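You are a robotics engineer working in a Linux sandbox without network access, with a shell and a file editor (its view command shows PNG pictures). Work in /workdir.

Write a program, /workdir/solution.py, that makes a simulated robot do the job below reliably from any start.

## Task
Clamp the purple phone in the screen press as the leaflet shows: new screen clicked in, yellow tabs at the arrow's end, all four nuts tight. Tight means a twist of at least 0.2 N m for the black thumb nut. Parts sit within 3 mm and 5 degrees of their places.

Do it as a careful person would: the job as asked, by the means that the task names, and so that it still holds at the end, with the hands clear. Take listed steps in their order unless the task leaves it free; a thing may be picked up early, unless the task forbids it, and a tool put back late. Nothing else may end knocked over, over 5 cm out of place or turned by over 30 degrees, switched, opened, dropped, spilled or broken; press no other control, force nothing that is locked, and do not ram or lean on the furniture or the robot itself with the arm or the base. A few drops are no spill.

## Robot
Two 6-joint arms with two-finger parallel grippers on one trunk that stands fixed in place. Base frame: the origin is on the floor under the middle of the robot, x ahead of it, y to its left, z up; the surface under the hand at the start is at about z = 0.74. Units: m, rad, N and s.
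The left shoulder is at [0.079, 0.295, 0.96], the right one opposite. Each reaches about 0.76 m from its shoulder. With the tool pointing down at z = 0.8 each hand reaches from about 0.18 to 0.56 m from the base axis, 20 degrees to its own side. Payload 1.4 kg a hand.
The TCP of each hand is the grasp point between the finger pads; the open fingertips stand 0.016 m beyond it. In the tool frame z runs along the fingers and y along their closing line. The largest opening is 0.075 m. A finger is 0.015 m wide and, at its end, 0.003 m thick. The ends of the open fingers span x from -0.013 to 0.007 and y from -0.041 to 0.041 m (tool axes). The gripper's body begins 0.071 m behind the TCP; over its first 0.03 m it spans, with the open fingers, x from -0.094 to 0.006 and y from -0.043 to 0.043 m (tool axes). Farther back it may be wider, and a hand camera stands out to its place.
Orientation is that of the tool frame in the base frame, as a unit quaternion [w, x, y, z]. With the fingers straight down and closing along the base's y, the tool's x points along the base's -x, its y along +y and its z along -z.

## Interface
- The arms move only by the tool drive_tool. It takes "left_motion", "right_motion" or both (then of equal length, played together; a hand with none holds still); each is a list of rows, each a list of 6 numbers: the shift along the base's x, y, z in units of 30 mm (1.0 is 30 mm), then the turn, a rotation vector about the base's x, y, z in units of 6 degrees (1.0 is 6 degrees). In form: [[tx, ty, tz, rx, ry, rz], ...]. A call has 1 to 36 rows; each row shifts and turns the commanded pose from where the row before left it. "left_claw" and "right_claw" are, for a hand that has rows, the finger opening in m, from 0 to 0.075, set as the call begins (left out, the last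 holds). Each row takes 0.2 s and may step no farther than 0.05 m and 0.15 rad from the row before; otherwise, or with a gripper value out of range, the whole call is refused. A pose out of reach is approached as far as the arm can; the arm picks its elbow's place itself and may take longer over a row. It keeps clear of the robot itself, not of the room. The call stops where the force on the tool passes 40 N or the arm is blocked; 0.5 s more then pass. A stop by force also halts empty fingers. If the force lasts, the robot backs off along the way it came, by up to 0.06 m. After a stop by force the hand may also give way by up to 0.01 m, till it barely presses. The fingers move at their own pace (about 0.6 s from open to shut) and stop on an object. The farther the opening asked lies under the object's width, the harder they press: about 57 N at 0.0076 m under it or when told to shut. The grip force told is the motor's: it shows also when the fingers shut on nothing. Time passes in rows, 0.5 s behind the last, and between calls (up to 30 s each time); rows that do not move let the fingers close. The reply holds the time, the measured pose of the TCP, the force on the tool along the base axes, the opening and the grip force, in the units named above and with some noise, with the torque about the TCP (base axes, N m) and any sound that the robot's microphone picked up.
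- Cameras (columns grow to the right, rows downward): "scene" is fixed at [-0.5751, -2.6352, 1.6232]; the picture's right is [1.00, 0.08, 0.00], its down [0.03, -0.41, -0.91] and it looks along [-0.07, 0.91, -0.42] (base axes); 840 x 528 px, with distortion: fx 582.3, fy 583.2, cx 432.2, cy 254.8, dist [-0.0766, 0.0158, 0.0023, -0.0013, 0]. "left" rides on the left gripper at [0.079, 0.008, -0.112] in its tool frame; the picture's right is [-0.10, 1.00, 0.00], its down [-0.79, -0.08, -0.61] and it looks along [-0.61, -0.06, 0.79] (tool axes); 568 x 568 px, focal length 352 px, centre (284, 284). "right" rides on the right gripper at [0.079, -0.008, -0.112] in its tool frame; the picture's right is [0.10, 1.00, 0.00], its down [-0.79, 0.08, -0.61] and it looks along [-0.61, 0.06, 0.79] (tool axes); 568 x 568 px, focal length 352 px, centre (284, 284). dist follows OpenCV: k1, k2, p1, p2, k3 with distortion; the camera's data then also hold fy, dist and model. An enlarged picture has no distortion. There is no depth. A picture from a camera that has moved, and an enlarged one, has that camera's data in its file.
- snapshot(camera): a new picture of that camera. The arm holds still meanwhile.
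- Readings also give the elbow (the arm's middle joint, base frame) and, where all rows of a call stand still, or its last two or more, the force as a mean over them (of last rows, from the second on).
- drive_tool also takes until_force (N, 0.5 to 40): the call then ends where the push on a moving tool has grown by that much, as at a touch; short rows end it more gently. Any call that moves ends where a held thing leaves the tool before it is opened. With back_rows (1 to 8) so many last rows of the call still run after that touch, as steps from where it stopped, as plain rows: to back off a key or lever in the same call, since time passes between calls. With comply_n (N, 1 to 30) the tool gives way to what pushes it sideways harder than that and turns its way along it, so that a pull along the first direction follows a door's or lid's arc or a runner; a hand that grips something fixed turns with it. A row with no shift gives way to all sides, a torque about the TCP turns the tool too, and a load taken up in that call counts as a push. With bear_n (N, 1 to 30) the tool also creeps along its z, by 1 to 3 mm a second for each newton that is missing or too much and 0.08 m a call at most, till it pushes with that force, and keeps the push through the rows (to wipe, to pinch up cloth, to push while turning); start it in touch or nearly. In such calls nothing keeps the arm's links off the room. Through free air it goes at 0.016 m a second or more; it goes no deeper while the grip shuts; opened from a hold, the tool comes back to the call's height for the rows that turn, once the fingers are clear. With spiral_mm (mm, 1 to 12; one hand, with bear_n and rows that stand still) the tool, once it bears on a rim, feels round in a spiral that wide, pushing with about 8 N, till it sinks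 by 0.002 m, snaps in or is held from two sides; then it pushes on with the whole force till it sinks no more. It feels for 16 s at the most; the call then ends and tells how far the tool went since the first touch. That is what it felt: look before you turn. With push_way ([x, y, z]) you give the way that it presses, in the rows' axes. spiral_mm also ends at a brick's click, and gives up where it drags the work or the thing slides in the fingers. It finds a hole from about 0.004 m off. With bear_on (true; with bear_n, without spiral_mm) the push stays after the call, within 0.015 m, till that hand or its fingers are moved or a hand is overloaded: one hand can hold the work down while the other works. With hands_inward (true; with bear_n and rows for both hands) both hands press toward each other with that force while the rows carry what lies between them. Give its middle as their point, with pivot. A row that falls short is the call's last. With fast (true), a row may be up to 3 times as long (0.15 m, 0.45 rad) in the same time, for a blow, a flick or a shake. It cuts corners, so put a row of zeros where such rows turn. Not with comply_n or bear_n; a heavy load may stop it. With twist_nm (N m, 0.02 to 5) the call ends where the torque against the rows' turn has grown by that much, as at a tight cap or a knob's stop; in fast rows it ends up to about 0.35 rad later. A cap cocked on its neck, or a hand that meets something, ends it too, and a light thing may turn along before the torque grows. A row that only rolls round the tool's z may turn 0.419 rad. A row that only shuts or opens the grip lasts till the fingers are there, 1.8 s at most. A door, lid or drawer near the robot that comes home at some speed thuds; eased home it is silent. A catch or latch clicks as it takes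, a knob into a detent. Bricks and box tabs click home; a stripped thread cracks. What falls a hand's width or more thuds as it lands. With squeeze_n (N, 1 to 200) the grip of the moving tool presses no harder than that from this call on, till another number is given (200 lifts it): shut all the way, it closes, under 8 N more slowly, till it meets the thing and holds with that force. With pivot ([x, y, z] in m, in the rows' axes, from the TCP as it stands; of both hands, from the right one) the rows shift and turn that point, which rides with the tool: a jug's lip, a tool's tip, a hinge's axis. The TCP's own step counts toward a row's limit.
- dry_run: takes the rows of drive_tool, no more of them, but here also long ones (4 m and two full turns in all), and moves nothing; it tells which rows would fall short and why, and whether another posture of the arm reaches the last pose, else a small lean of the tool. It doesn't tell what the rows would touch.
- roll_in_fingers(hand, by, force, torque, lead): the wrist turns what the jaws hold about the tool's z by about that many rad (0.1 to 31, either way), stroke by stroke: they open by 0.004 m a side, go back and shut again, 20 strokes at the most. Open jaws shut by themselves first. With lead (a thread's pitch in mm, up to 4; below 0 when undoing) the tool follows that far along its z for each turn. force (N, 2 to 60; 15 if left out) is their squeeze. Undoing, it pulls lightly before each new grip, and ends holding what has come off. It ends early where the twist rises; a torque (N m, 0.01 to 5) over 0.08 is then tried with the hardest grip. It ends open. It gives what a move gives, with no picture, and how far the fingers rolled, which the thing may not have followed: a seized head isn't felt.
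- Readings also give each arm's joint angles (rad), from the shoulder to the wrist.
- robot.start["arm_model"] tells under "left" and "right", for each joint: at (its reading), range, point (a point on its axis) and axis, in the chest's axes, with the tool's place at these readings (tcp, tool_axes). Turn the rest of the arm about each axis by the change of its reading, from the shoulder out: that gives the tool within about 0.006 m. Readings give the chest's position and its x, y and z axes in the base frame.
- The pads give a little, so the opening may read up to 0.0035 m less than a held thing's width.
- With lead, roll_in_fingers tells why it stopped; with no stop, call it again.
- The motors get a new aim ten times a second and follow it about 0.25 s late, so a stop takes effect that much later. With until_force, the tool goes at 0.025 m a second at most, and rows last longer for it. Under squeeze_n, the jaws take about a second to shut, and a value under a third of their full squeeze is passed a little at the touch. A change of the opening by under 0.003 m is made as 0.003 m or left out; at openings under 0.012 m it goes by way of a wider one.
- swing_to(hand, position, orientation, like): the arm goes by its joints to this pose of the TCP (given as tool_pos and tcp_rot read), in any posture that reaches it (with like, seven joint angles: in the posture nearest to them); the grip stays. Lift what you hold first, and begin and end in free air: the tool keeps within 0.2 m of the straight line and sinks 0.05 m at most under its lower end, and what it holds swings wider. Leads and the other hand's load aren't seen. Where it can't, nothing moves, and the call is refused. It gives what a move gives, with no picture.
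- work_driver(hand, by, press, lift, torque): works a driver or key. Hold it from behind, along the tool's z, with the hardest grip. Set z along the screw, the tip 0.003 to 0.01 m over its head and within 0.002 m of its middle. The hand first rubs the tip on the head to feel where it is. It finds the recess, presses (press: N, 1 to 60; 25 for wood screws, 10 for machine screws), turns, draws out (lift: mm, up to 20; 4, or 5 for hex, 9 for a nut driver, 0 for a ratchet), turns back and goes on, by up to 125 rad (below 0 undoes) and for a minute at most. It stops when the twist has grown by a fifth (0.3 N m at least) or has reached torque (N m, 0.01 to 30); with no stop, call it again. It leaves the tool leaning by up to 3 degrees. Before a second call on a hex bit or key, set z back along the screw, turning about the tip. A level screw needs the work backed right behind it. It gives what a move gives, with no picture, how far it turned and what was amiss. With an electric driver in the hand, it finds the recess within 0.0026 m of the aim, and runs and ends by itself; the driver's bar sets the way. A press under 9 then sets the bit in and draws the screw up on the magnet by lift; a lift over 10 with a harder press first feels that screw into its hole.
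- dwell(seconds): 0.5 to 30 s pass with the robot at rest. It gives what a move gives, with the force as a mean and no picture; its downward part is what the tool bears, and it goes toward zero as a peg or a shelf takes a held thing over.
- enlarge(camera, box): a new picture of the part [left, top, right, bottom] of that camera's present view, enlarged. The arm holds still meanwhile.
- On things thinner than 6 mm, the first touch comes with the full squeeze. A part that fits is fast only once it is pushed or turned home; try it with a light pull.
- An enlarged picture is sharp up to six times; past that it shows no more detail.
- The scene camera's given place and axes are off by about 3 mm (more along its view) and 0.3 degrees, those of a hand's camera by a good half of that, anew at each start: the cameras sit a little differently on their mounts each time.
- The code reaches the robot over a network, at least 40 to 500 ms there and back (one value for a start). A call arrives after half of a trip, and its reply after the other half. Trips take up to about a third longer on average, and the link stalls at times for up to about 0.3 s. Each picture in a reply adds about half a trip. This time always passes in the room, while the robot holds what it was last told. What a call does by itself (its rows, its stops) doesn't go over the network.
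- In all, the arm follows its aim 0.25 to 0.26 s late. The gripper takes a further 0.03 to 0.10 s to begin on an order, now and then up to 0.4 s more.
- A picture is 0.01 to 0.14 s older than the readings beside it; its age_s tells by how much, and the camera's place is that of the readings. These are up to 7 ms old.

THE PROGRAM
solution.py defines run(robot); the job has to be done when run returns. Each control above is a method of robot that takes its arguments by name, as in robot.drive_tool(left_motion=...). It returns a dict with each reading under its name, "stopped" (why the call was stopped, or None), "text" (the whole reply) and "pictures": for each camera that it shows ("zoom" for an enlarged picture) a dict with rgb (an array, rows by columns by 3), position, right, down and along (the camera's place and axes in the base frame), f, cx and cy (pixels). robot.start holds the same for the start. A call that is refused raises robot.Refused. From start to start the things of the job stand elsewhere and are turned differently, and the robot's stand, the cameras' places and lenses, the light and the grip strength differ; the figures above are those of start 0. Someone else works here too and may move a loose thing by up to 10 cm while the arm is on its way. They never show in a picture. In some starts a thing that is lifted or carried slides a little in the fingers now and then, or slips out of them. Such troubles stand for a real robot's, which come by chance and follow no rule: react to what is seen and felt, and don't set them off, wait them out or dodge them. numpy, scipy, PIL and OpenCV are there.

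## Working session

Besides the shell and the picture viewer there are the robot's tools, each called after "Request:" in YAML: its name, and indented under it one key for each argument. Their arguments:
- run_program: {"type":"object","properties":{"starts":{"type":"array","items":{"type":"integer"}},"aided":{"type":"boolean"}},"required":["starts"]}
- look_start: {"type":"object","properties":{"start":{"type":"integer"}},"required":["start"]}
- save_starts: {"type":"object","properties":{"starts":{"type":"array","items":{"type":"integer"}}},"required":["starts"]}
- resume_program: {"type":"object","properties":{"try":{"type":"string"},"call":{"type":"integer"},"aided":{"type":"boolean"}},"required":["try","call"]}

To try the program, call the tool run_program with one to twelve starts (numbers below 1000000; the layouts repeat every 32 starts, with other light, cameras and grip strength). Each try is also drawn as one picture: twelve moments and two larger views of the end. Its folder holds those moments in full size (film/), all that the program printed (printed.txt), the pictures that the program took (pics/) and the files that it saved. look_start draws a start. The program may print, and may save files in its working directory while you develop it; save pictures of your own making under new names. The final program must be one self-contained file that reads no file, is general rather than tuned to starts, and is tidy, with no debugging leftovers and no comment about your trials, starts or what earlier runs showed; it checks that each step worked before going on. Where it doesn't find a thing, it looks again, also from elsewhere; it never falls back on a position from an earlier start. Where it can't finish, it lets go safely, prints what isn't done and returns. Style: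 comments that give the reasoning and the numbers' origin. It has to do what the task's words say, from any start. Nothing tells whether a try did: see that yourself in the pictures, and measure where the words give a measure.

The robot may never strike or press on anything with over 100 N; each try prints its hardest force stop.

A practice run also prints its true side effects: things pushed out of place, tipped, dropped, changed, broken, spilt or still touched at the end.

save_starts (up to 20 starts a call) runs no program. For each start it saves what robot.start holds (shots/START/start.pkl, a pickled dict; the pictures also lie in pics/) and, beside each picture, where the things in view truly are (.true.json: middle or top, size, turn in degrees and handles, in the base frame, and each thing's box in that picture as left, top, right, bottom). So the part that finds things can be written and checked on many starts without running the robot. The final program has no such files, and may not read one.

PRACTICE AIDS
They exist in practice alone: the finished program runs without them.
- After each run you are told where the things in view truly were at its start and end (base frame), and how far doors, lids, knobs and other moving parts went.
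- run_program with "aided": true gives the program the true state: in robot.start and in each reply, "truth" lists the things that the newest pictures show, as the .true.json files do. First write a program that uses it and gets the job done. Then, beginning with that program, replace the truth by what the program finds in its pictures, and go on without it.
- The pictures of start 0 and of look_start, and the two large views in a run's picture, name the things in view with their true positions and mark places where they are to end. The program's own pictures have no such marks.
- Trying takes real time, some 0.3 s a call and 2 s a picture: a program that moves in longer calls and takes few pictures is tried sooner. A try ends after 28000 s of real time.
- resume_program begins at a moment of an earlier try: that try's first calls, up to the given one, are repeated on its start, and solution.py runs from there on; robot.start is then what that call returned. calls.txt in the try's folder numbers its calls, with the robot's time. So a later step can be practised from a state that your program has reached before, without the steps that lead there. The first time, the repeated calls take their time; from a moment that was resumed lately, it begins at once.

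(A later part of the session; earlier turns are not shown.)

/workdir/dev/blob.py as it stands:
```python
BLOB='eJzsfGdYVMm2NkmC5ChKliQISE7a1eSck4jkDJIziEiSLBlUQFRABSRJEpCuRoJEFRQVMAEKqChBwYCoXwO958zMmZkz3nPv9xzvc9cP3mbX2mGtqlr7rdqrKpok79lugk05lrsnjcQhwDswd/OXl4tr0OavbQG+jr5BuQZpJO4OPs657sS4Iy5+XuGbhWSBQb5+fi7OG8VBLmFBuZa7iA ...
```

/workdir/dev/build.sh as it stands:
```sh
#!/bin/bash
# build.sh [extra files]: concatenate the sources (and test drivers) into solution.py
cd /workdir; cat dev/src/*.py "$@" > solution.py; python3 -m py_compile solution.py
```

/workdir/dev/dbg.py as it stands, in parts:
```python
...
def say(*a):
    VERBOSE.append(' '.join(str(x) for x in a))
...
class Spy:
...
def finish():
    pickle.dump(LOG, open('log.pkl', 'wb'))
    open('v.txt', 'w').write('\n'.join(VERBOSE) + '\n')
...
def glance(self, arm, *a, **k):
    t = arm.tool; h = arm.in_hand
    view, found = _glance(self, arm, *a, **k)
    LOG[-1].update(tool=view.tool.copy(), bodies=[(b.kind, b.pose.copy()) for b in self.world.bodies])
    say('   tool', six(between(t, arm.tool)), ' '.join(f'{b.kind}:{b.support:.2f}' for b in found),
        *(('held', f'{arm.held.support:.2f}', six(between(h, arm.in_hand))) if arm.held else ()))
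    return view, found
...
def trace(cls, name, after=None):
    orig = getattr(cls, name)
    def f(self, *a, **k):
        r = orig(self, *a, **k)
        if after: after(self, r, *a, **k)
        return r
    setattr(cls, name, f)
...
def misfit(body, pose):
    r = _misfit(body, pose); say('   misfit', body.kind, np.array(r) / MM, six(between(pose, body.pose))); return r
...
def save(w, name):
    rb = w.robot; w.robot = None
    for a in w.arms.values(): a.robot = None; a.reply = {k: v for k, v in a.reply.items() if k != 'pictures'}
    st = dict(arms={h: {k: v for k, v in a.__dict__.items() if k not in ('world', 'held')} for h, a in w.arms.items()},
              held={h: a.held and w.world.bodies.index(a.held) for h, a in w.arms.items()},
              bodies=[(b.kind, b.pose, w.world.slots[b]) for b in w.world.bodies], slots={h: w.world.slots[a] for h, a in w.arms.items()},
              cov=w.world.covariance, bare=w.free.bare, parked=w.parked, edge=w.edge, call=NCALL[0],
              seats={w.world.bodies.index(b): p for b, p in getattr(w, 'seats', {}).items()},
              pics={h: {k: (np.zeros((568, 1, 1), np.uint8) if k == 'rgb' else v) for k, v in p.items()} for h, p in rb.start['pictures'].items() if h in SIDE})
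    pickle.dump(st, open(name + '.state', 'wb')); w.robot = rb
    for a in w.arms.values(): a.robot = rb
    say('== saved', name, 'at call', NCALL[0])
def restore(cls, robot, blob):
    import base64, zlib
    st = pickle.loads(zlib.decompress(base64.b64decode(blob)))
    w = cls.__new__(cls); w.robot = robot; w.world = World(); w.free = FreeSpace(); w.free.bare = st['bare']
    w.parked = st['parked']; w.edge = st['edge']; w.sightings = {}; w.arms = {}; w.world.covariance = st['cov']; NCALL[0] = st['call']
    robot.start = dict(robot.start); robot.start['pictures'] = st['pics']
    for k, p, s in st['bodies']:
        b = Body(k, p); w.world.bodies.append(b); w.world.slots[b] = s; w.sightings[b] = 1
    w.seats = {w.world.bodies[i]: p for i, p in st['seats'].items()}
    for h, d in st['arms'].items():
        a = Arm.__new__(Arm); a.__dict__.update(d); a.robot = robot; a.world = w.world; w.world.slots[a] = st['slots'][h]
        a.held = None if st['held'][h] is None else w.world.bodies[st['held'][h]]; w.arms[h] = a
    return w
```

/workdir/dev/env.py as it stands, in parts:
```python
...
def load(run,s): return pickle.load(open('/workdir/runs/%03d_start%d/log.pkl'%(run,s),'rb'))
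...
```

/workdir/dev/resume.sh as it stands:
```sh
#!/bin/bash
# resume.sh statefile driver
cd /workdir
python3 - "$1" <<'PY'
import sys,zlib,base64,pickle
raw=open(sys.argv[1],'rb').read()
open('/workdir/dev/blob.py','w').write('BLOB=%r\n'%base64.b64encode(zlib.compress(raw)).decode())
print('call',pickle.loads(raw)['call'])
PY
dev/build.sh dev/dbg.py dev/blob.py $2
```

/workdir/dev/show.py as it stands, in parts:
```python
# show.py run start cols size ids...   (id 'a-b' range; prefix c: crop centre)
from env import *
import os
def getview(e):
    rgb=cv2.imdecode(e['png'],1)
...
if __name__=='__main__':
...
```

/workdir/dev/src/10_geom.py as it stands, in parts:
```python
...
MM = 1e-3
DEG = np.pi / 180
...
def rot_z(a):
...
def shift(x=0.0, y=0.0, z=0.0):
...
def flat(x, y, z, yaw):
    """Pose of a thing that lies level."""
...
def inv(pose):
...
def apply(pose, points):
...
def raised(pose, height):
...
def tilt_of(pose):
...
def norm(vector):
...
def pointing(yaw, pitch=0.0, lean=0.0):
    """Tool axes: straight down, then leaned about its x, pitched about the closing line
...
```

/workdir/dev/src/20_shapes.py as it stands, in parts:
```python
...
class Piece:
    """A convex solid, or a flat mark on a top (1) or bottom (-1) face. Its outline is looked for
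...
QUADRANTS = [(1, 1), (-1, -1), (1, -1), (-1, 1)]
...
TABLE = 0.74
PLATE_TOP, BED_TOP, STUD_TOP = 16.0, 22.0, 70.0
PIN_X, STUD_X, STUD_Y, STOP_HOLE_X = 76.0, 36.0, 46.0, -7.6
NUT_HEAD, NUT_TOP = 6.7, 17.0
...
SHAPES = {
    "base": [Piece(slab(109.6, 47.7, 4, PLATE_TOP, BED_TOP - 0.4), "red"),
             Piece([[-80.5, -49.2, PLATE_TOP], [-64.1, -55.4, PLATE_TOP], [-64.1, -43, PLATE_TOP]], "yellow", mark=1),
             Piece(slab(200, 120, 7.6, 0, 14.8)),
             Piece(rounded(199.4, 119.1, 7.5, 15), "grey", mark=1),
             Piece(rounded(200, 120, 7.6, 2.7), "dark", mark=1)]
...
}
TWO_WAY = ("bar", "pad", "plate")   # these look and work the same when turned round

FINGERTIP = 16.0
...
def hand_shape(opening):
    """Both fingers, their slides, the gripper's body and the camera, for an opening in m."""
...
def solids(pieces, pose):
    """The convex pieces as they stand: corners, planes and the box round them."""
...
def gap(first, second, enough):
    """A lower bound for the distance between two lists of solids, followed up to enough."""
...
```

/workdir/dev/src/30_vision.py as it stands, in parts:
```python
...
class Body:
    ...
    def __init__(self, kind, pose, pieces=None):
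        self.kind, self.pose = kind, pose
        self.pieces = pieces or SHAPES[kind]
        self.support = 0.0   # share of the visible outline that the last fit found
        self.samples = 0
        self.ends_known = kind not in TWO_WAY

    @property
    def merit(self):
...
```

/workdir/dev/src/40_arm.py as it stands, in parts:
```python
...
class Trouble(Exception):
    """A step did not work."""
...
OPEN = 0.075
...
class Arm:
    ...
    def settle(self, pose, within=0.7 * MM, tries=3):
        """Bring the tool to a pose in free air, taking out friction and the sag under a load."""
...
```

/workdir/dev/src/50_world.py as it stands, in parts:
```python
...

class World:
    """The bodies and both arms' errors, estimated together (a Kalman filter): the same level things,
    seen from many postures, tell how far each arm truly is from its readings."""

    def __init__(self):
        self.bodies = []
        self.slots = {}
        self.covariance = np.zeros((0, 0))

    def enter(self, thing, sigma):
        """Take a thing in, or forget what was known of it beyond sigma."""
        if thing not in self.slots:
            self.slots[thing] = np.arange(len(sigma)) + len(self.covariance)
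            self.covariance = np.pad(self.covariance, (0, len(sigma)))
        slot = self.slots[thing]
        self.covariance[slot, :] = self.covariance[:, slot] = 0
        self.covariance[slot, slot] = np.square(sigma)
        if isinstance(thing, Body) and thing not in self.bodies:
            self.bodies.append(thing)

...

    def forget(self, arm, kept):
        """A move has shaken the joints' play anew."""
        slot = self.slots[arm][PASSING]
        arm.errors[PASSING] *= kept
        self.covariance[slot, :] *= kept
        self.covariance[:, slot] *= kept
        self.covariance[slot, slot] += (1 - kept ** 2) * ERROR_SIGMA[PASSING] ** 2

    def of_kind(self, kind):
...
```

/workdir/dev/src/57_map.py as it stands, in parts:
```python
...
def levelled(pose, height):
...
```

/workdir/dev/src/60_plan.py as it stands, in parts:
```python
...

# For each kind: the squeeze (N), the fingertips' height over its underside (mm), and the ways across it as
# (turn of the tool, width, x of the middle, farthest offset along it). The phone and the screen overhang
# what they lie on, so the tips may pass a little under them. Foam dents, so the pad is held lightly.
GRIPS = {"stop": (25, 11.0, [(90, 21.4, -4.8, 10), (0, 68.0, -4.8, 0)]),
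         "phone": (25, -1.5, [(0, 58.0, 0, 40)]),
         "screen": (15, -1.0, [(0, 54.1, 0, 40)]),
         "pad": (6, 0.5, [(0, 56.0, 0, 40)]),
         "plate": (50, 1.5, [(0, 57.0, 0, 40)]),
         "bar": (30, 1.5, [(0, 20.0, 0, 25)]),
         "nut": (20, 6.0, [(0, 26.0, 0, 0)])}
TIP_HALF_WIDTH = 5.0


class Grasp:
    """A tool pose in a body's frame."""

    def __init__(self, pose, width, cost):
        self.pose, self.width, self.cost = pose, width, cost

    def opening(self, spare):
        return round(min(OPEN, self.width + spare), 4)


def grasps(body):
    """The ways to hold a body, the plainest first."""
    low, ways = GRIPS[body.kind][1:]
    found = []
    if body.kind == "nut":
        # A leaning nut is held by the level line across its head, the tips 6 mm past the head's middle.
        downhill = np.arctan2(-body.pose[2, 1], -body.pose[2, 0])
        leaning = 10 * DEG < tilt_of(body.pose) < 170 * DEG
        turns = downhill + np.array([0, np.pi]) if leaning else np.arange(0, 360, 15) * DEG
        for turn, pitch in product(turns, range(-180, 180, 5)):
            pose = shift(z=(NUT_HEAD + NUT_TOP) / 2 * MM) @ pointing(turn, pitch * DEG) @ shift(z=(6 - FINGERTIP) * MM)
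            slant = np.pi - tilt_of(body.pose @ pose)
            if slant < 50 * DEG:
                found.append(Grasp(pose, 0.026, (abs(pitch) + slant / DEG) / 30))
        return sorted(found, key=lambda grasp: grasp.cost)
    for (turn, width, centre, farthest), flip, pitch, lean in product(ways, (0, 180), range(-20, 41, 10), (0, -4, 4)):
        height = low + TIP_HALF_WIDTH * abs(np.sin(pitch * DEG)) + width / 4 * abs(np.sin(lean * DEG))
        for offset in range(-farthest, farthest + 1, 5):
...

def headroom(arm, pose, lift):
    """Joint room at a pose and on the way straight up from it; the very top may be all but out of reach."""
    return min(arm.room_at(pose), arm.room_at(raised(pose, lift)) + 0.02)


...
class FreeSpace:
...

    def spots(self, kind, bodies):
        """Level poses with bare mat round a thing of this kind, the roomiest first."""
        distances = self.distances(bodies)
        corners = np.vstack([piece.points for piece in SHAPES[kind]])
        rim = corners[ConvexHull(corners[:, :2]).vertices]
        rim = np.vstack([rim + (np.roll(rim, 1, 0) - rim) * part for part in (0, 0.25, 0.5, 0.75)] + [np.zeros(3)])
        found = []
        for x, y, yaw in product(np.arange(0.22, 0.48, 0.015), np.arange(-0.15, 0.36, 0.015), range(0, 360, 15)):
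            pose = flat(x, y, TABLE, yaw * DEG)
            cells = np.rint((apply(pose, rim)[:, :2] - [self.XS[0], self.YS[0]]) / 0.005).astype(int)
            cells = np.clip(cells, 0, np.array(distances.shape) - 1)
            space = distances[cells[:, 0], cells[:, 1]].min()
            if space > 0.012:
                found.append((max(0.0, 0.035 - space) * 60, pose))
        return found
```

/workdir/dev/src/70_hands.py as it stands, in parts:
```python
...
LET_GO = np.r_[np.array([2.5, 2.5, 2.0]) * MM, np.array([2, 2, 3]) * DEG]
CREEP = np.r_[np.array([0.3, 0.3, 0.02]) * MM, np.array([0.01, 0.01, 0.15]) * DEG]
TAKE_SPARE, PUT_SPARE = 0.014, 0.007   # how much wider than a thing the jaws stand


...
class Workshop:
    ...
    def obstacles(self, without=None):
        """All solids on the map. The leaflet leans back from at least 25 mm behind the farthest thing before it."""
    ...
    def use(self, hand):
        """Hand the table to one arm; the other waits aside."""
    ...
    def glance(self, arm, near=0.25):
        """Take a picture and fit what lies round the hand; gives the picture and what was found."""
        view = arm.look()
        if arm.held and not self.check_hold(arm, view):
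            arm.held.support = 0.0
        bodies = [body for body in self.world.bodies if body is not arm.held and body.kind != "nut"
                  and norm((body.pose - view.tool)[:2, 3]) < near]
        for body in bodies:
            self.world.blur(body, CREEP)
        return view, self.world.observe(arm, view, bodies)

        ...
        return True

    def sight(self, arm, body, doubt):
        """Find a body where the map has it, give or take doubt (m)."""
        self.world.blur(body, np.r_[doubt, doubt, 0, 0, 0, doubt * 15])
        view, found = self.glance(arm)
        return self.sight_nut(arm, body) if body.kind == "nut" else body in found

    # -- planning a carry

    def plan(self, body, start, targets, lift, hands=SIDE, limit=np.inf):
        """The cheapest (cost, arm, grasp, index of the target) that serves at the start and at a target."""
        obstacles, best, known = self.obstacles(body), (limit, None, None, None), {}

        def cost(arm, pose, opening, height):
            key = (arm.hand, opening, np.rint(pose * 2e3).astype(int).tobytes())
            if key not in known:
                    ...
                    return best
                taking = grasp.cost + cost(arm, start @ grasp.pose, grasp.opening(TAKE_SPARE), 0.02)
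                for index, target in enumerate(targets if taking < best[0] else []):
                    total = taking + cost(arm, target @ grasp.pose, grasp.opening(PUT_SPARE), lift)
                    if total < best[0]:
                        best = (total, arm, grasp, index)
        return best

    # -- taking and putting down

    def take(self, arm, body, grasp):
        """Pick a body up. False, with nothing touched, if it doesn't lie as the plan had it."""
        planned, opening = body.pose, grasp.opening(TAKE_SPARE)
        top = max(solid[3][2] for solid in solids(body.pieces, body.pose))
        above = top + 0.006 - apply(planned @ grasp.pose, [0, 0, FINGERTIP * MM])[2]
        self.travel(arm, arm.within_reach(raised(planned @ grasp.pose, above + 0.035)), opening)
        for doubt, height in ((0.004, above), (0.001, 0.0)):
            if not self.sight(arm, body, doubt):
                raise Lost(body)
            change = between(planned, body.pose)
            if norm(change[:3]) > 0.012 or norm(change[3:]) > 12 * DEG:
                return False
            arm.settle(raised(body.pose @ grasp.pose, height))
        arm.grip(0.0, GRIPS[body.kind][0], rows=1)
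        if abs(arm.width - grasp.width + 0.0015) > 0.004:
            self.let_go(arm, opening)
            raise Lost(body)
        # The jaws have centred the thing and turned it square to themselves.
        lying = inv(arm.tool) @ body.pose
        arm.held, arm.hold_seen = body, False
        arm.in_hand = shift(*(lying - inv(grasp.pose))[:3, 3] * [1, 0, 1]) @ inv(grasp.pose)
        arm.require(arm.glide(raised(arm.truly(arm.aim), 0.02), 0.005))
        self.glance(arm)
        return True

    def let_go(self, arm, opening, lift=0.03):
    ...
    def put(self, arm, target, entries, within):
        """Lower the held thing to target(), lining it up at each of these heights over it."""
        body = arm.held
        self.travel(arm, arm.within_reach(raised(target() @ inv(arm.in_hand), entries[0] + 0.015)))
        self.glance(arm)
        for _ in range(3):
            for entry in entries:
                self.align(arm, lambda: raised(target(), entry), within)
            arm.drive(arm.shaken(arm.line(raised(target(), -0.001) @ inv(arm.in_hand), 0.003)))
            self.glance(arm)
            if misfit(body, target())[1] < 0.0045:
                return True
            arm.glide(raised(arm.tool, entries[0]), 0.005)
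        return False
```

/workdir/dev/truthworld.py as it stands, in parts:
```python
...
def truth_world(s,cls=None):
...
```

```bash
cd /workdir/dev; python3 - <<'E'
s=open('src/50_world.py').read()
old=s[s.index('    def enter(self'):s.index('    def forget')]
new='''    def enter(self, thing, sigma, on=None):
        """Take a thing in, or forget what was known of it beyond sigma. On another body, it rides with that."""
        if thing not in self.slots:
            self.slots[thing] = np.arange(len(sigma)) + len(self.covariance)
            self.covariance = np.pad(self.covariance, (0, len(sigma)))
        slot = self.slots[thing]
        link = np.zeros((len(slot), len(self.covariance)))
        if on:
            link[:, self.slots[on]] = lever(thing, on)
        self.covariance[slot, :] = link @ self.covariance
        self.covariance[:, slot] = self.covariance @ link.T
        self.covariance[slot, slot] += np.square(sigma)
        if isinstance(thing, Body):
            thing.on = on
            self.bodies += [thing] * (thing not in self.bodies)

    def blur(self, body, sigma):
        """The body, and what rides on it, may have moved by about sigma."""
        link = np.zeros((len(self.covariance), 6))
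        for other in [body] + self.riders(body):
            link[self.slots[other]] = lever(other, body) * sigma
        self.covariance += link @ link.T

    def riders(self, body):
        return [other for other in self.bodies if other.on is body]

'''
s=s.replace(old,new)
s=s.replace('''

class World:''','''

def lever(rider, body):
    """The matrix that takes a small step of the body to that of a thing fixed on it."""
    matrix = np.eye(6)
    matrix[:3, 3:] = np.cross(rider.pose[:3, 3] - body.pose[:3, 3], np.eye(3))
    return matrix


class World:''')
open('src/50_world.py','w').write(s)
s=open('src/30_vision.py').read()
s=s.replace('''        self.ends_known = kind not in TWO_WAY
''','''        self.ends_known = kind not in TWO_WAY
        self.on = None       # the body that it is seated on
''')
open('src/30_vision.py','w').write(s)
s=open('src/20_shapes.py').read()
s=s.replace('''TWO_WAY = (''','''# In the phone the screen's black edge runs into shadows, and only its tab is a safe mark.
INLAID_SCREEN = [Piece(SHAPES["screen"][0].points / MM), SHAPES["screen"][1]]
TWO_WAY = (''')
open('src/20_shapes.py','w').write(s)

s=open('src/60_plan.py').read()
old=s[s.index('# For each kind'):s.index('def headroom')]
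new='''# For each kind: the squeeze (N), the fingertips' height over its underside (mm), and the ways across it as
# (turn of the tool, width, x of the middle, farthest offset along it). The phone and the screen overhang
# what they lie on, so the tips may pass a little under them. Foam squashes, so the pad is held lightly.
GRIPS = {"stop": (30, 11.0, [(90, 21.4, -4.8, 10), (0, 68.0, -4.8, 0)]),
         "phone": (35, -0.5, [(0, 58.0, 0, 40)]),
         "screen": (15, -0.7, [(0, 54.1, 0, 40)]),
         "pad": (6, 0.5, [(0, 56.0, 0, 40)]),
         "plate": (50, 1.5, [(0, 57.0, 0, 40)]),
         "bar": (35, 1.5, [(0, 19.8, 0, 30)]),
         "nut": (25, 6.0, [(0, 26.0, 0, 0)])}
TIP_HALF_WIDTH = 5.0
TAKE_SPARE, PUT_SPARE = 0.014, 0.007   # how much wider than a thing the jaws stand


class Grasp:
    """A tool pose in a body's frame. Jaws that come down askew (approach) turn the thing as they shut."""

    def __init__(self, pose, width, cost, approach=None):
        self.pose, self.width, self.cost = pose, width, cost
        self.approach = pose if approach is None else approach
        self.before = round(min(OPEN, width + TAKE_SPARE), 4) if approach is None else OPEN
        self.after = round(min(OPEN, width + PUT_SPARE), 4)


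@lru_cache(maxsize=None)
def side_grasps(kind):
    low, ways = GRIPS[kind][1:]
    found, body = [], solids(SHAPES[kind], np.eye(4))
    for (turn, width, centre, farthest), pitch, lean, skew in product(ways, range(-20, 51, 10), (0, -4, 4),
                                                                     (0, -10, 10, -20, 20)):
        height = low + TIP_HALF_WIDTH * abs(np.sin(pitch * DEG)) + width / 4 * abs(np.sin(lean * DEG))
        tool = pointing(0, pitch * DEG, lean * DEG) @ shift(z=-FINGERTIP * MM)
        askew = rot_z(skew * DEG) @ tool
        if skew and (kind == "stop" or gap(solids(hand_shape(OPEN), raised(askew, height * MM)), body, 0.01) < 0.002):
            continue
        for flip, offset in product((0, 180), [k for k in (0, -5, 5, -10, 10, -20, 20, -30, 30, -40, 40) if abs(k) <= farthest]):
            place = shift(centre * MM) @ rot_z((turn + flip) * DEG) @ shift(offset * MM, 0, height * MM)
            cost = abs(pitch) / 15 + abs(offset) / 20 + abs(lean) + abs(skew) / 5 + 1.5 * (width > 65)
            found.append(Grasp(place @ tool, width * MM, cost, place @ askew if skew else None))
    return sorted(found, key=lambda grasp: grasp.cost)


def nut_grasp(turn, pitch, cost=0.0):
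    """Across the nut's head, with the tips 6 mm past its middle."""
    middle = shift(z=(NUT_HEAD + NUT_TOP) / 2 * MM)
    return Grasp(middle @ pointing(turn, pitch) @ shift(z=(GRIPS["nut"][1] - FINGERTIP) * MM), 0.026, cost)


def grasps(kind, pose):
    """The ways to hold a thing that lies at this pose, the plainest first."""
    if kind != "nut":
        return side_grasps(kind)
    # A leaning nut is held by the level line across its head.
    downhill = np.arctan2(-pose[2, 1], -pose[2, 0])
    leaning = 10 * DEG < tilt_of(pose) < 170 * DEG
    found = []
    for turn, pitch in product(downhill + np.array([0, np.pi]) if leaning else np.arange(0, 360, 15) * DEG,
                               np.arange(-180, 180, 5) * DEG):
        slant = np.pi - tilt_of(pose @ pointing(turn, pitch))
        if slant < 50 * DEG:
            found.append(nut_grasp(turn, pitch, (abs(pitch) + slant) / (30 * DEG)))
    return sorted(found, key=lambda grasp: grasp.cost)


'''
s=s.replace(old,new)
old=s[s.index('    def spots(self'):]
new='''    def spots(self, kind, bodies, attitude=np.eye(4)):
        """(cost, pose) for places on the bare mat where a thing of this kind could lie so, the best first."""
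        distances = self.distances(bodies)
        corners = apply(attitude, np.vstack([piece.points for piece in SHAPES[kind]]))
        rim = corners[ConvexHull(corners[:, :2]).vertices]
        rim = np.vstack([rim + (np.roll(rim, 1, 0) - rim) * part for part in (0, 0.25, 0.5, 0.75)] + [np.zeros(3)])
        places = self.points[8:72:3, 36:150:3].reshape(-1, 3)
        found = []
        for yaw in np.arange(0, 360, 15) * DEG:
            cells = (places[:, None, :2] + apply(rot_z(yaw), rim)[:, :2] - [self.XS[0], self.YS[0]]) / 0.005
            cells = np.clip(np.rint(cells).astype(int), 0, np.array(distances.shape) - 1)
            space = distances[cells[..., 0], cells[..., 1]].min(1)
            # Room round the thing counts most, then a place that both arms reach with ease.
            costs = np.maximum(0.0, 0.04 - space) * 60 + np.hypot(places[:, 0] - 0.34, places[:, 1] - 0.08) * 4
            found += [(costs[k], flat(*places[k, :2], TABLE - corners[:, 2].min(), yaw) @ attitude)
                      for k in np.flatnonzero(space > 0.012)]
        return sorted(found, key=lambda spot: spot[0])
'''
s=s.replace(old,new)
s+='''

class Way:
    """One carry as planned: by which arm, with which grasp and to which of the targets."""

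    def __init__(self, cost=np.inf, arm=None, grasp=None, index=None, target=None):
        self.cost, self.arm, self.grasp, self.index, self.target = cost, arm, grasp, index, target


class Planner:
    """Plans carries of one kind of thing among given obstacles. Targets are (cost, pose), cheapest first."""

    def __init__(self, arms, kind, obstacles):
        self.arms, self.kind, self.obstacles, self.known = arms, kind, obstacles, {}

    def strain(self, arm, pose, opening, lift):
        key = (arm.hand, opening, lift, np.rint(pose * 2e3).astype(int).tobytes())
        if key not in self.known:
            self.known[key] = strain(arm, pose, opening, lift, self.obstacles)
        return self.known[key]

    def taking(self, arm, grasp, pose):
        return grasp.cost + self.strain(arm, pose @ grasp.approach, grasp.before, 0.015)

    def direct(self, start, targets, lift, limit=np.inf):
        best = Way(limit)
        for grasp, arm in product(grasps(self.kind, start), self.arms if targets else []):
            if grasp.cost + targets[0][0] >= best.cost:
                break
            taking = self.taking(arm, grasp, start)
            for index, (cost, target) in enumerate(targets):
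                if taking + cost >= best.cost:
                    break
                cost += taking + self.strain(arm, target @ grasp.pose, grasp.after, lift)
                if cost < best.cost:
                    best = Way(cost, arm, grasp, index, target)
        return best

    def endings(self, targets, lift, count=6):
        """The cheapest few (cost, arm, grasp) that serve at a target."""
        found = []
        for grasp, arm in product(grasps(self.kind, targets[0][1]), self.arms):
            if len(found) == count and grasp.cost >= found[-1][0]:
                break
            cost = min(cost + self.strain(arm, target @ grasp.pose, grasp.after, lift) for cost, target in targets)
            if np.isfinite(cost) and grasp.approach is grasp.pose:
                found = sorted(found + [(cost + grasp.cost, arm, grasp)], key=lambda item: item[0])[:count]
        return found

    def relayed(self, start, spots, targets, lift, limit=np.inf):
        """The first of two carries: to a spot from which the thing can be brought to a target."""
        endings, priced = self.endings(targets, lift), []
        for cost, spot in spots[:1500] if endings else []:
            cost += min(ending - grasp.cost + self.taking(arm, grasp, spot) for ending, arm, grasp in endings)
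            if cost < limit:
                priced.append((cost, spot))
            if len(priced) == 250:
                break
        return self.direct(start, sorted(priced, key=lambda spot: spot[0]), 0.015, limit)
'''
open('src/60_plan.py','w').write(s)

s=open('src/70_hands.py').read()
s=s.replace("TAKE_SPARE, PUT_SPARE = 0.014, 0.007   # how much wider than a thing the jaws stand\n","")
old=s[s.index('    # -- planning a carry'):s.index('    # -- taking and putting down')]
s=s.replace(old,'')
s=s.replace('''        planned, opening = body.pose, grasp.opening(TAKE_SPARE)''','''        planned, opening = body.pose, grasp.before''')
s=s.replace('apply(planned @ grasp.pose, [0, 0, FINGERTIP * MM])','apply(planned @ grasp.approach, [0, 0, FINGERTIP * MM])').replace('raised(planned @ grasp.pose, above + 0.035)','raised(planned @ grasp.approach, above + 0.035)').replace('arm.settle(raised(body.pose @ grasp.pose, height))','arm.settle(raised(body.pose @ grasp.approach, height))')
s=s.replace('''        if abs(arm.width - grasp.width + 0.0015) > 0.004:''','''        if abs(arm.width - grasp.width + 0.001) > 0.004:''')
s=s.replace('(lying - inv(grasp.pose))[:3, 3]','(lying - inv(grasp.approach))[:3, 3]')
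s=s.replace('''        for body in bodies:
            self.world.blur(body, CREEP)''','''        for body in bodies:
            self.world.blur(body, CREEP / 2 if body.on else CREEP)''')
s=s.replace('raised(target(), -0.001) @ inv(arm.in_hand), 0.003)))','raised(target(), 0.0005) @ inv(arm.in_hand), 0.003)))')
open('src/70_hands.py','w').write(s)
E
cat > t14.py <<'E'
from truthworld import *
def describe(g):
    R = g.pose[:3, :3]
    return f'p{np.arctan2(-R[2,0],-R[2,2])/DEG:.0f}'+('l' if abs(R[2,1])>.01 else '')+('s' if g.approach is not g.pose else '')
for s in (map(int,sys.argv[1:]) if sys.argv[1:] else range(32)):
    w=truth_world(s);base=w.world.of_kind('base')[0];o=f'{s:2d}';t0=time.time()
    seats={'stop':[flat(-k*(PIN_X+STOP_HOLE_X)*MM,0,PLATE_TOP*MM,(k<0)*np.pi) for k in (1,-1)],'phone':[shift(z=.022)],'screen':[shift(z=.0315)],
      'pad':[flat(0,0,.031,a) for a in (0,np.pi)],'plate':[flat(0,0,.039,a) for a in (0,np.pi)],'bar':[flat(x,0,.049,a) for x in(-.036,.036) for a in (np.pi/2,-np.pi/2)]}
    lifts=dict(stop=.015,phone=.023,screen=.014,pad=.014,plate=.008,bar=.024)
    for k in seats:
        for b in w.world.of_kind(k):
            T=[(0,base.pose@p) for p in seats[k]];far=max(p[0,3] for _,p in T);T=[t for t in T if t[1][0,3]>far-1e-4]
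            P=Planner(w.arms.values(),k,w.obstacles(b));way=P.direct(b.pose,T,lifts[k]);tag=''
            if way.cost>4:
                r=P.relayed(b.pose,w.free.spots(k,[x for x in w.world.bodies if x is not b]),T,lifts[k],way.cost-2)
                if r.arm: tag=f'{r.arm.hand[0]}{r.cost:.0f}{describe(r.grasp)}>';way=P.direct(r.target,T,lifts[k])
            if way.cost>2 or tag: o+=f' {k[:3]}:{tag}'+(f'{way.arm.hand[0]}{way.cost:.0f}{describe(way.grasp)}' if way.arm else 'X')
            b.pose=T[way.index or 0][1];seats[k]=[p for p in seats[k] if norm(apply(base.pose@p,[0,0,0])-b.pose[:3,3])>.01]
    print(o,f'{time.time()-t0:.0f}s',flush=True)
E
time python3 t14.py
```

```text
 0 pla:r1p-0>l0p-0 bar:l3p40 2s
 1 pad:l3p30 pla:r3p30>l0p-0 bar:l3p40 2s
 2 sto:l2p10 pla:r1p10>l0p-0 bar:l3p40 2s
 3 pla:r2p-10>l0p-0 bar:l3p40 2s
 4 pla:r3p40 bar:l3p50 bar:r2p30 0s
 5 pla:r2p-0>l0p-0 bar:l3p40 1s
 6 pla:r4p40 bar:l2p30 1s
 7 sto:l3p-0>l2p30 pad:l3p20 pla:r5p-10s>l2p20 bar:r3p40 bar:l3p50 3s
 8 0s
 9 pla:r3p30 0s
10 pho:l5p-0s scr:l2p-0s 4s
11 pla:r1p-0>l0p-0 bar:l3p40 1s
12 sto:l3p20 sto:l2p10 pla:r0p-0>l0p-0 bar:r3p30 bar:l2p30 2s
13 sto:l3p20 sto:l2p10 pla:r5p50 bar:l4p50 bar:l3p40 1s
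14 0s
15 pho:l5p-0s 3s
16 pla:r2p30 bar:r1p-0>l1p10 2s
17 sto:l2p10 pla:r2p-10>l0p-0 1s
18 0s
19 pad:l3p30 pla:l7p50s 1s
20 pla:r4p40 0s
21 pad:X pla:X bar:l4p50 bar:l2p30 3s
22 pad:l3p30 pla:l4p40 1s
23 sto:l4p30 pad:l2p20 pla:r4p-10>l1p20 bar:r5p50 bar:r3p40 5s
24 sto:l2p10 pho:l3p-0>l2p10 scr:l3p-0s pla:r0p-0>l0p-0 3s
25 sto:l3p10 pad:l6p40s pla:l6p40s 2s
26 sto:l3p10 pho:l2p20 pad:X pla:X bar:r2p-10>l1p20 bar:r4p40 5s
27 pla:r1p-10>l0p-0 1s
28 pho:l2p-0 pla:r3p-0>l1p-0 bar:l3p40 bar:l3p30 2s
29 sto:l4p30 pho:l4p-0>l2p10 scr:l6p20>l2p10 pad:l7p50s pla:X bar:r11p50>l7p-20l 12s
30 sto:X pho:l3p30 scr:l2p30 pad:X pla:X bar:X bar:r4p50 5s
31 pla:l3p40 0s
real	1m8.844s
user	1m12.112s
sys	0m0.420s
```

```bash
cd /workdir/dev; cat > src/80_job.py <<'E'


# ---------------------------------------------------------------- the job

SCREEN_SEAT = 6.0   # over the phone's underside once it has clicked in; it lies 1 mm higher before
PAD_SEAT = BED_TOP + SCREEN_SEAT + 3
PLATE_SEAT, BAR_SEAT, NUT_SEAT = PAD_SEAT + 8, PAD_SEAT + 18, PAD_SEAT + 28


def both_ways(x, z, yaw=0.0):
    return [flat(x * MM, 0, z * MM, yaw + turn) for turn in (0, np.pi)]


# For each kind: its seats in the base's frame, each with the poses that fill it; then the heights over a
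# seat at which it is lined up (just above pins, stops or studs), and how closely (half of its play there).
SEATS = {"stop": ([[flat(-s * (PIN_X + STOP_HOLE_X) * MM, 0, PLATE_TOP * MM, (s < 0) * np.pi)] for s in (1, -1)],
                  [0.015], 0.7 * MM),
         "phone": ([[shift(z=BED_TOP * MM)]], [0.023], 1.2 * MM),
         "screen": ([[shift(z=(BED_TOP + SCREEN_SEAT) * MM)]], [0.015, 0.003], 0.7 * MM),
         "pad": ([both_ways(0, PAD_SEAT)], [0.014], 1.2 * MM),
         "plate": ([both_ways(0, PLATE_SEAT)], [0.007], 0.8 * MM),
         "bar": ([both_ways(s * STUD_X, BAR_SEAT, np.pi / 2) for s in (1, -1)], [0.024], 0.7 * MM),
         "nut": ([[flat(i * STUD_X * MM, j * STUD_Y * MM, NUT_SEAT * MM, 0)] for i, j in QUADRANTS], [0.014], 0.6 * MM)}
SEATED = np.r_[np.array([1.2, 1.2, 0.3]) * MM, np.array([0.2, 0.2, 1.0]) * DEG]
SCREEN_DROP = 0.004   # the fingertips would meet the phone's lips if the screen were let go any lower


class Job(Workshop):
    """The leaflet's steps."""

    @property
    def base(self):
        return self.world.of_kind("base")[0]

    def loose(self, kind):
        return [body for body in self.world.of_kind(kind) if not body.on]

    def planner(self, body):
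        return Planner(self.arms.values(), body.kind, self.obstacles(body))

    def spots(self, body, attitude=np.eye(4)):
        return self.free.spots(body.kind, [other for other in self.world.bodies if other is not body], attitude)

    def set_down(self, way, body):
        """Carry a thing to a place on the mat."""
        arm = self.use(way.arm.hand)
        if self.take(arm, body, way.grasp):
            self.put(arm, lambda: way.target, [0.008], 0.003)
            self.let_go(arm, way.grasp.after)
            body.pose = levelled(body.pose, 0)
            self.world.enter(body, SEATED * [3, 3, 1, 1, 1, 3])

    def sits(self, arm, body, seat):
        """Whether the thing just let go shows on its seat; if so, it rides on the base from now on."""
        left, body.pose = body.pose, self.base.pose @ seat
        body.pieces = INLAID_SCREEN if body.kind == "screen" else body.pieces
        for other in self.world.riders(self.base):
            self.world.blur(other, CREEP * 2)
        self.world.enter(body, SEATED, self.base)
        if body in self.glance(arm)[1] and misfit(body, self.base.pose @ seat)[0] < 0.003:
            return True
        body.pose, body.pieces = left, SHAPES[body.kind]
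        self.world.enter(body, LET_GO)
        return False

    def bring(self, body, poses):
        """One carry towards a seat: onto it (true if it then sits), or to the mat for another grip or arm."""
        entries, within = SEATS[body.kind][1:]
        under, drop = self.base, np.eye(4)
        if body.kind == "screen":
            under, drop = self.world.of_kind("phone")[0], shift(z=SCREEN_DROP - BED_TOP * MM)
        planner, targets = self.planner(body), [(0.0, under.pose @ drop @ pose) for pose in poses]
        way = planner.direct(body.pose, targets, entries[0])
        relay = planner.relayed(body.pose, self.spots(body), targets, entries[0], way.cost - 2) if way.cost > 4 else Way()
        if relay.arm:
            self.set_down(relay, body)
            return False
        if not way.arm:
            raise Trouble(f"the {body.kind} or its place is out of reach")
        arm = self.use(way.arm.hand)
        if not self.take(arm, body, way.grasp):
            return False
        self.put(arm, lambda: under.pose @ drop @ poses[way.index], entries, within)
        self.let_go(arm, way.grasp.after, 0.04)
        return self.sits(arm, body, poses[way.index])

    def install(self, kind):
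        """Fill the seats of a kind, the far ones first: later a part in front would be in the hand's way."""
        for poses in sorted(SEATS[kind][0], key=lambda poses: -(self.base.pose @ poses[0])[0, 3]):
            for _ in range(8):
                body = min(self.loose(kind), key=lambda body: norm((body.pose - self.base.pose)[:2, 3]))
                if self.bring(body, poses):
                    break
            else:
                raise Trouble(f"the {kind} would not go onto its place")
E
python3 - <<'E'
s=open('/workdir/dev/dbg.py').read()
s=s.replace("bodies=[(b.kind, b.pose, w.world.slots[b]) for b in w.world.bodies], slots","bodies=[(b.kind, b.pose, w.world.slots[b]) for b in w.world.bodies], on=[bool(b.on) for b in w.world.bodies], slots")
s=s.replace("              seats={w.world.bodies.index(b): p for b, p in getattr(w, 'seats', {}).items()},\n","")
s=s.replace("    w.seats = {w.world.bodies[i]: p for i, p in st['seats'].items()}\n","""    for b, on in zip(w.world.bodies, st.get('on', [])):
        if on:
            b.on = w.world.of_kind('base')[0]
            if b.kind == 'screen': b.pieces = INLAID_SCREEN
""")
s+='''
def way_text(w): return 'X' if not w.arm else f'{w.arm.hand} {w.cost:.1f} {describe(w.grasp)}{" skew" if w.grasp.approach is not w.grasp.pose else ""} to {w.target[:3,3]/MM}'
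trace(Planner, 'direct', lambda s, r, *a, **k: say('plan', s.kind, way_text(r)))
trace(Workshop, 'take', lambda s, r, a, b, g: say('take', b.kind, r))
trace(Workshop, 'put', lambda s, r, *a, **k: say('put', r))
trace(Job, 'sits', lambda s, r, a, b, *k: say('sits', b.kind, r, round(b.support, 2)))
'''
open('/workdir/dev/dbg.py','w').write(s)
E
cat > d5.py <<'E'
def run(robot):
    w=restore(Job,Spy(robot),BLOB)
    try:
        base=w.base
        for k in ('stop','phone','screen'):
            for b in w.world.of_kind(k):
                if k=='screen': b.pose=w.world.of_kind('phone')[0].pose@shift(z=.006);b.pieces=INLAID_SCREEN
                seat=min((p for ps in SEATS[k][0] for p in ps),key=lambda p:norm((base.pose@p-b.pose)[:2,3]))
                b.pose=base.pose@seat;w.world.enter(b,SEATED,base)
        w.glance(w.arms['left'])
        for k in ('pad','plate','bar'):
            w.install(k);save(w,k)
    except Exception: traceback.print_exc()
    finish()
E
cd ..; dev/resume.sh runs/018_start0/clicked.state dev/d5.py
```

```text
call 198
```

Request:
resume_program:
  try: "018_start0"
  call: 198

```text
start 0: the program ran to its end; ended at 766 s after 180 calls; force stops 2, the hardest at 50 N; side effects: none; picture: runs/019_start0/film.png
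truly, at the start (base frame, m): screen press base middle [0.524, 0.173, 0.775], turned -76.0 degrees; purple phone middle [0.328, 0.431, 0.756], turned -87.0 degrees; yellow cushion pad middle [0.508, 0.441, 0.756], turned -87.0 degrees; pressure plate middle [0.558, -0.112, 0.757], turned -96.0 degrees; blue end stop middle [0.381, 0.167, 0.753], turned -36.0 degrees; red clamp bar middle [0.484, -0.105, 0.757], turned -96.0 degrees; blue end stop middle [0.292, 0.186, 0.753], turned 172.0 degrees; red clamp bar middle [0.429, -0.099, 0.757], turned -96.0 degrees; new black screen middle [0.418, 0.436, 0.753], turned -87.0 degrees; black thumb nut middle [0.363, 0.092, 0.748], turned 56.0 degrees; black thumb nut middle [0.295, -0.012, 0.748], turned -76.0 degrees; black thumb nut middle [0.366, -0.12, 0.753], turned -96.0 degrees; black thumb nut middle [0.278, -0.194, 0.748], turned 166.0 degrees; clamp rest middle [0.469, -0.103, 0.746], turned -96.0 degrees; phone rest middle [0.418, 0.436, 0.746], turned -87.0 degrees; leaflet middle [0.753, 0.231, 0.873], turned -89.0 degrees
truly, at the end (base frame, m): screen press base middle [0.524, 0.173, 0.775], turned -76.0 degrees; purple phone middle [0.524, 0.174, 0.766], turned -76.0 degrees; yellow cushion pad middle [0.524, 0.173, 0.775], turned 104.0 degrees; pressure plate middle [0.525, 0.173, 0.783], turned 104.0 degrees; blue end stop middle [0.508, 0.24, 0.769], turned 103.0 degrees; red clamp bar middle [0.532, 0.139, 0.793], turned 14.0 degrees; blue end stop middle [0.54, 0.106, 0.769], turned -76.0 degrees; red clamp bar middle [0.516, 0.208, 0.793], turned 13.0 degrees; new black screen middle [0.524, 0.174, 0.769], turned -76.0 degrees; black thumb nut middle [0.38, 0.131, 0.753], turned -179.0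 degrees; black thumb nut middle [0.295, -0.012, 0.748], turned -76.0 degrees; black thumb nut middle [0.366, -0.125, 0.753], turned -95.0 degrees; black thumb nut middle [0.278, -0.194, 0.748], turned 166.0 degrees; leaflet middle [0.753, 0.231, 0.873], turned -89.0 degrees; phone rest middle [0.418, 0.436, 0.746], turned -87.0 degrees; clamp rest middle [0.468, -0.107, 0.746], turned -95.0 degrees
```

```bash
cd /workdir; grep -v "^  \[pic\|^   tool" runs/019_start0/v.txt | cut -c1-200 | head -150
```

```text
plan pad left 0.5 yaw -0 pitch -0 lean 0 tip [-10.    0.    0.5] to [532.7 163.8 771.7]
  settle left [ 0.5 -0.3 -2.7  0.2 -0.1  0.1] F [-5.3 -2.1  0.3]
  settle left [ 0.4  0.   0.5  0.1 -0.1  0.1] F [3.3 1.2 0. ]
  grip left 0.0 -> 0.0551 5.7 F [2.8 0.5 1.6]
take pad True
  settle left [-0.6  0.1 -0.1  0.  -0.1  0.1] F [-3.3  2.  -0.5]
   misfit pad [ 0.7 -0. ] [-0.2  0.6 -0.2  0.1 -0.1  0.1]
   misfit pad [0.8 0.4] [-0.4 -0.5  0.3  0.   0.1 -0.1]
put True
  grip left 0.063 -> 0.063 0.1 F [0.  1.2 0.7]
   misfit pad [0.3 0.2] [-0.3  0.1  0.2  0.   0.   0. ]
sits pad True 0.98
== saved pad at call 225
plan plate X
plan plate right 2.8 yaw 180 pitch -0 lean 0 tip [0.  0.  1.5] to [340.  85. 740.]
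  settle right [-1.  -0.7 -0.2  0.1  0.2 -0.1] F [-0.6  0.2 -2.2]
  settle right [ 0.1  0.1 -0.   0.  -0.1 -0.2] F [4.1 1.7 0.6]
  grip right 0.0 -> 0.0565 44.6 F [7.5 3.5 2.1]
take plate True
  settle right [-2.7 -0.8  4.3 -0.2  0.9 -0. ] F [ 1.8  2.9 14.9]
   misfit plate [ 4.8 17.6] [ -1.5  -0.9   5.3  -0.2 -11.5  -0.1]
  settle right [-7.4 -2.4  2.7  0.8  0.8 -0.4] F [-2.7 -2.6 16. ]
   misfit plate [ 7.6 16.5] [ -3.4  -2.3   4.4   0.9 -10.9  -0.9]
  settle right [-42.3 -48.6  -7.    0.3  -1.8   0.6] F [6.7 7.6 7.1]
   misfit plate [64.8 -5. ] [-42.  -48.6  -5.6   0.4  -0.5   0.5]
  settle right [-42.8 -45.   -4.1  -0.4  -0.4   0.5] F [-0.6 -0.9  0.9]
   misfit plate [62.7 -3.5] [-42.7 -45.1  -4.1  -0.4  -0.4   0.5]
  call 258 drive_tool stopped stopped in row 11 (right hand): the force on the tool passed its limit at 50 N (the readings are from after the stop); the commanded pose is now the measured one []
   misfit plate [13.1 15.4] [ 9.9  6.4  8.1 11.  -2.1 -1.6]
  settle right [-37.9 -39.1  -2.   -1.5  -0.1   0.6] F [-3.2 -3.8 -1.2]
   misfit plate [55.5 -1.2] [-37.9 -39.6  -2.   -1.5  -0.1   0.6]
  settle right [-34.9 -36.7  -1.2  -0.2   0.1  -0.1] F [ 0.  -0.2  0. ]
   misfit plate [50.8 -1. ] [-35.  -36.7  -1.2  -0.2   0.1  -0.1]
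  settle right [-35.  -35.6  -0.8   0.1   0.2  -0. ] F [-3.2 -3.8 -1.5]
   misfit plate [50.  -0.6] [-35.1 -35.6  -0.8   0.1   0.2  -0. ]
  settle right [-36.1 -37.1  -3.4  -0.3   0.1  -0.1] F [-0.6 -0.3 -2. ]
   misfit plate [51.9 -3.2] [-36.2 -37.1  -3.4  -0.3   0.1  -0.1]
   misfit plate [49.7  5. ] [-36.1 -33.4   4.    0.7   0.6  -0.5]
  settle right [-35.  -35.7  -1.8   0.    0.1  -0.1] F [-3.2 -4.6 -1.8]
   misfit plate [50.2 -1.7] [-35.  -35.7  -1.8   0.    0.1  -0.1]
  settle right [-34.7 -36.   -1.4   0.1   0.2  -0. ] F [-4.4 -4.5 -0.6]
   misfit plate [50.1 -1.2] [-34.8 -36.   -1.4   0.1   0.2  -0. ]
  settle right [-35.7 -35.3  -0.8   0.1   0.1   0.2] F [ 3.8  3.4 -2.2]
   misfit plate [50.4 -0.7] [-35.7 -35.3  -0.8   0.1   0.1   0.2]
  settle right [-35.  -36.1  -2.2  -0.2  -0.    0. ] F [ 5.6  5.  -2.3]
   misfit plate [50.4 -2.1] [-35.  -36.2  -2.2  -0.2  -0.    0. ]
  call 294 drive_tool stopped stopped in row 9 (right hand): the force on the tool passed its limit at 40 N (the readings are from after the stop); the commanded pose is now the measured one []
   misfit plate [10.1 14.9] [ 7.5  4.2  8.6  8.9 -2.1 -1.7]
put False
  grip right 0.064 -> 0.0637 0.2 F [-1.2 -1.4 -1. ]
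plan plate left 0.3 yaw 180 pitch -0 lean 0 tip [0.  0.  1.5] to [531.8 163.9 779.6]
  settle left [-0.5  0.2  0.4 -0.1  0.1 -0.4] F [0.2 0.7 0.2]
take plate False
plan plate left 0.2 yaw 180 pitch -0 lean 0 tip [0.  0.  1.5] to [530.8 163.2 779.5]
  settle left [ 0.3  0.1  0.   0.1 -0.  -0.1] F [ 0.4 -0.3  0.4]
  settle left [ 0.3  0.   0.3  0.1 -0.2  0.1] F [-0.6 -0.5  0.7]
  grip left 0.0 -> 0.0565 45.1 F [ 0.8 -0.1 -0.1]
take plate True
  settle left [-0.4  0.8 -0.2  0.2  0.1 -0. ] F [ 1.  -0.2 -2.8]
   misfit plate [ 0.8 -0.7] [-0.6  0.5 -0.7  0.   0.1 -0. ]
   misfit plate [0.8 1.6] [ 0.7 -0.   1.5 -0.  -0.2 -0. ]
put True
  grip left 0.064 -> 0.0635 0.0 F [-2.   0.4 -0.7]
   misfit plate [1.  0.2] [ 0.7 -0.4  0.2  0.1  0.   0.2]
sits plate True 1.0
== saved plate at call 331
plan bar left 3.3 yaw 180 pitch 40 lean 0 tip [0.  0.  4.7] to [539.2 128.3 789.6]
  settle left [-0.2 -1.2  0.4 -0.1  0.1 -0.1] F [ 1.6  0.2 -0.7]
  settle left [ 0.1 -0.6 -0.1 -0.  -0.  -0.2] F [-4.   3.1  0.2]
  grip left 0.0 -> 0.0191 33.0 F [-2.9  2.5  0.4]
take bar True
  settle left [ 0.1 -0.   0.5 -0.1  0.  -0.1] F [ 2.  -0.9  0. ]
   misfit bar [0.5 0.3] [-0.4 -0.2  0.1 -0.2  0.1 -0. ]
   misfit bar [1.  0.6] [-0.2  0.8  0.5 -0.2 -0.2  0.2]
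put True
  grip left 0.0268 -> 0.027 0.1 F [-2.4  1.  -0.2]
   misfit bar [ 1.  -0.2] [-0.8  0.5 -0.3 -0.   0.1  0. ]
sits bar True 0.88
plan bar left 2.0 yaw 180 pitch 30 lean 0 tip [0. 0. 4.] to [524.7 199.  789.2]
  settle left [-0.  -0.8  0.2 -0.1  0.  -0.1] F [-3.4  2.5 -1.1]
  settle left [-1.3  0.9 -1.4  0.2  0.2 -0.3] F [-1.1  1.6 -1. ]
  grip left 0.0 -> 0.0191 30.5 F [ 5.7 -5.4  2. ]
take bar True
  settle left [ 0.1  0.2 -0.5  0.2  0.   0. ] F [-3.6  0.  -0.6]
   misfit bar [ 0.5 -0.5] [-0.   0.4 -0.6  0.1  0.1  0.1]
   misfit bar [0.3 1.5] [ 0.2 -0.1  1.4 -0.1  0.1 -0. ]
put True
  grip left 0.0268 -> 0.027 0.0 F [ 0.3 -0.2  1.2]
   misfit bar [ 0.4 -0.2] [-0.3 -0.1 -0.2 -0.   0.  -0.2]
sits bar True 0.87
== saved bar at call 378
```

```bash
cd /workdir/dev; python3 - <<'E'
from show import *
for f in ('015_start0/survey','015_start0/stops','015_start0/phone','018_start0/screen','018_start0/clicked','019_start0/pad','019_start0/bar'):
    st=pickle.load(open(f'../runs/{f}.state','rb'))
    print(f,[(k,*(p[:2,3]*1e3).round().astype(int).tolist()) for k,p,_ in st['bodies'] if k in('base','nut')],(st['arms']['left']['errors'][:9]/DEG).round(2),(st['arms']['left']['errors'][9:12]/MM).round(1))
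L=load(19,0);print([(i,e['tag'],e['call']) for i,e in enumerate(L)][8:16])
E
python3 show.py 19 0 3 500 10 11 12 13 14 15
```

```text
015_start0/survey [('base', 532, 163), ('nut', 368, 88), ('nut', 367, -129), ('nut', 299, -15), ('nut', 277, -200)] [ 1.62 -0.73 -0.33 -2.52  0.9   1.26  0.03 -0.   -0.  ] [-1.6  1.9 -0.9]
015_start0/stops [('base', 533, 163), ('nut', 368, 88), ('nut', 367, -129), ('nut', 299, -15), ('nut', 277, -200)] [ 1.69 -1.23 -0.12 -2.86  1.03  1.44  0.08  0.04 -0.05] [-1.5  2.2  0.3]
015_start0/phone [('base', 532, 163), ('nut', 368, 88), ('nut', 367, -129), ('nut', 299, -15), ('nut', 277, -200)] [ 1.68 -1.27 -0.06 -2.84  1.06  1.53  0.07  0.05 -0.07] [-1.6  2.3  0. ]
018_start0/screen [('base', 533, 164), ('nut', 368, 88), ('nut', 367, -129), ('nut', 299, -15), ('nut', 277, -200)] [ 1.62 -1.33 -0.01 -2.86  1.08  1.52  0.07  0.05 -0.06] [-2.   2.5 -0.2]
018_start0/clicked [('base', 533, 164), ('nut', 368, 88), ('nut', 367, -129), ('nut', 299, -15), ('nut', 277, -200)] [ 1.64 -1.28 -0.05 -2.85  1.11  1.55  0.06  0.06 -0.06] [-2.   2.6 -0.2]
019_start0/pad [('base', 532, 164), ('nut', 368, 88), ('nut', 367, -129), ('nut', 299, -15), ('nut', 277, -200)] [ 1.63 -1.31 -0.03 -2.83  1.11  1.55  0.06  0.05 -0.06] [-2.   2.6 -0.3]
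019_start0/bar [('base', 532, 164), ('nut', 368, 88), ('nut', 367, -129), ('nut', 299, -15), ('nut', 277, -200)] [ 1.78 -1.46 -0.02 -2.92  1.17  1.53  0.08  0.08  0.08] [-1.9  3.3 -0.2]
[(8, 'glance<glance', 230), (9, 'glance<glance', 234), (10, 'glance<glance', 238), (11, 'glance<glance', 241), (12, 'glance<glance', 245), (13, 'glance<glance', 249), (14, 'glance<glance', 253), (15, 'glance<glance', 257)]
```

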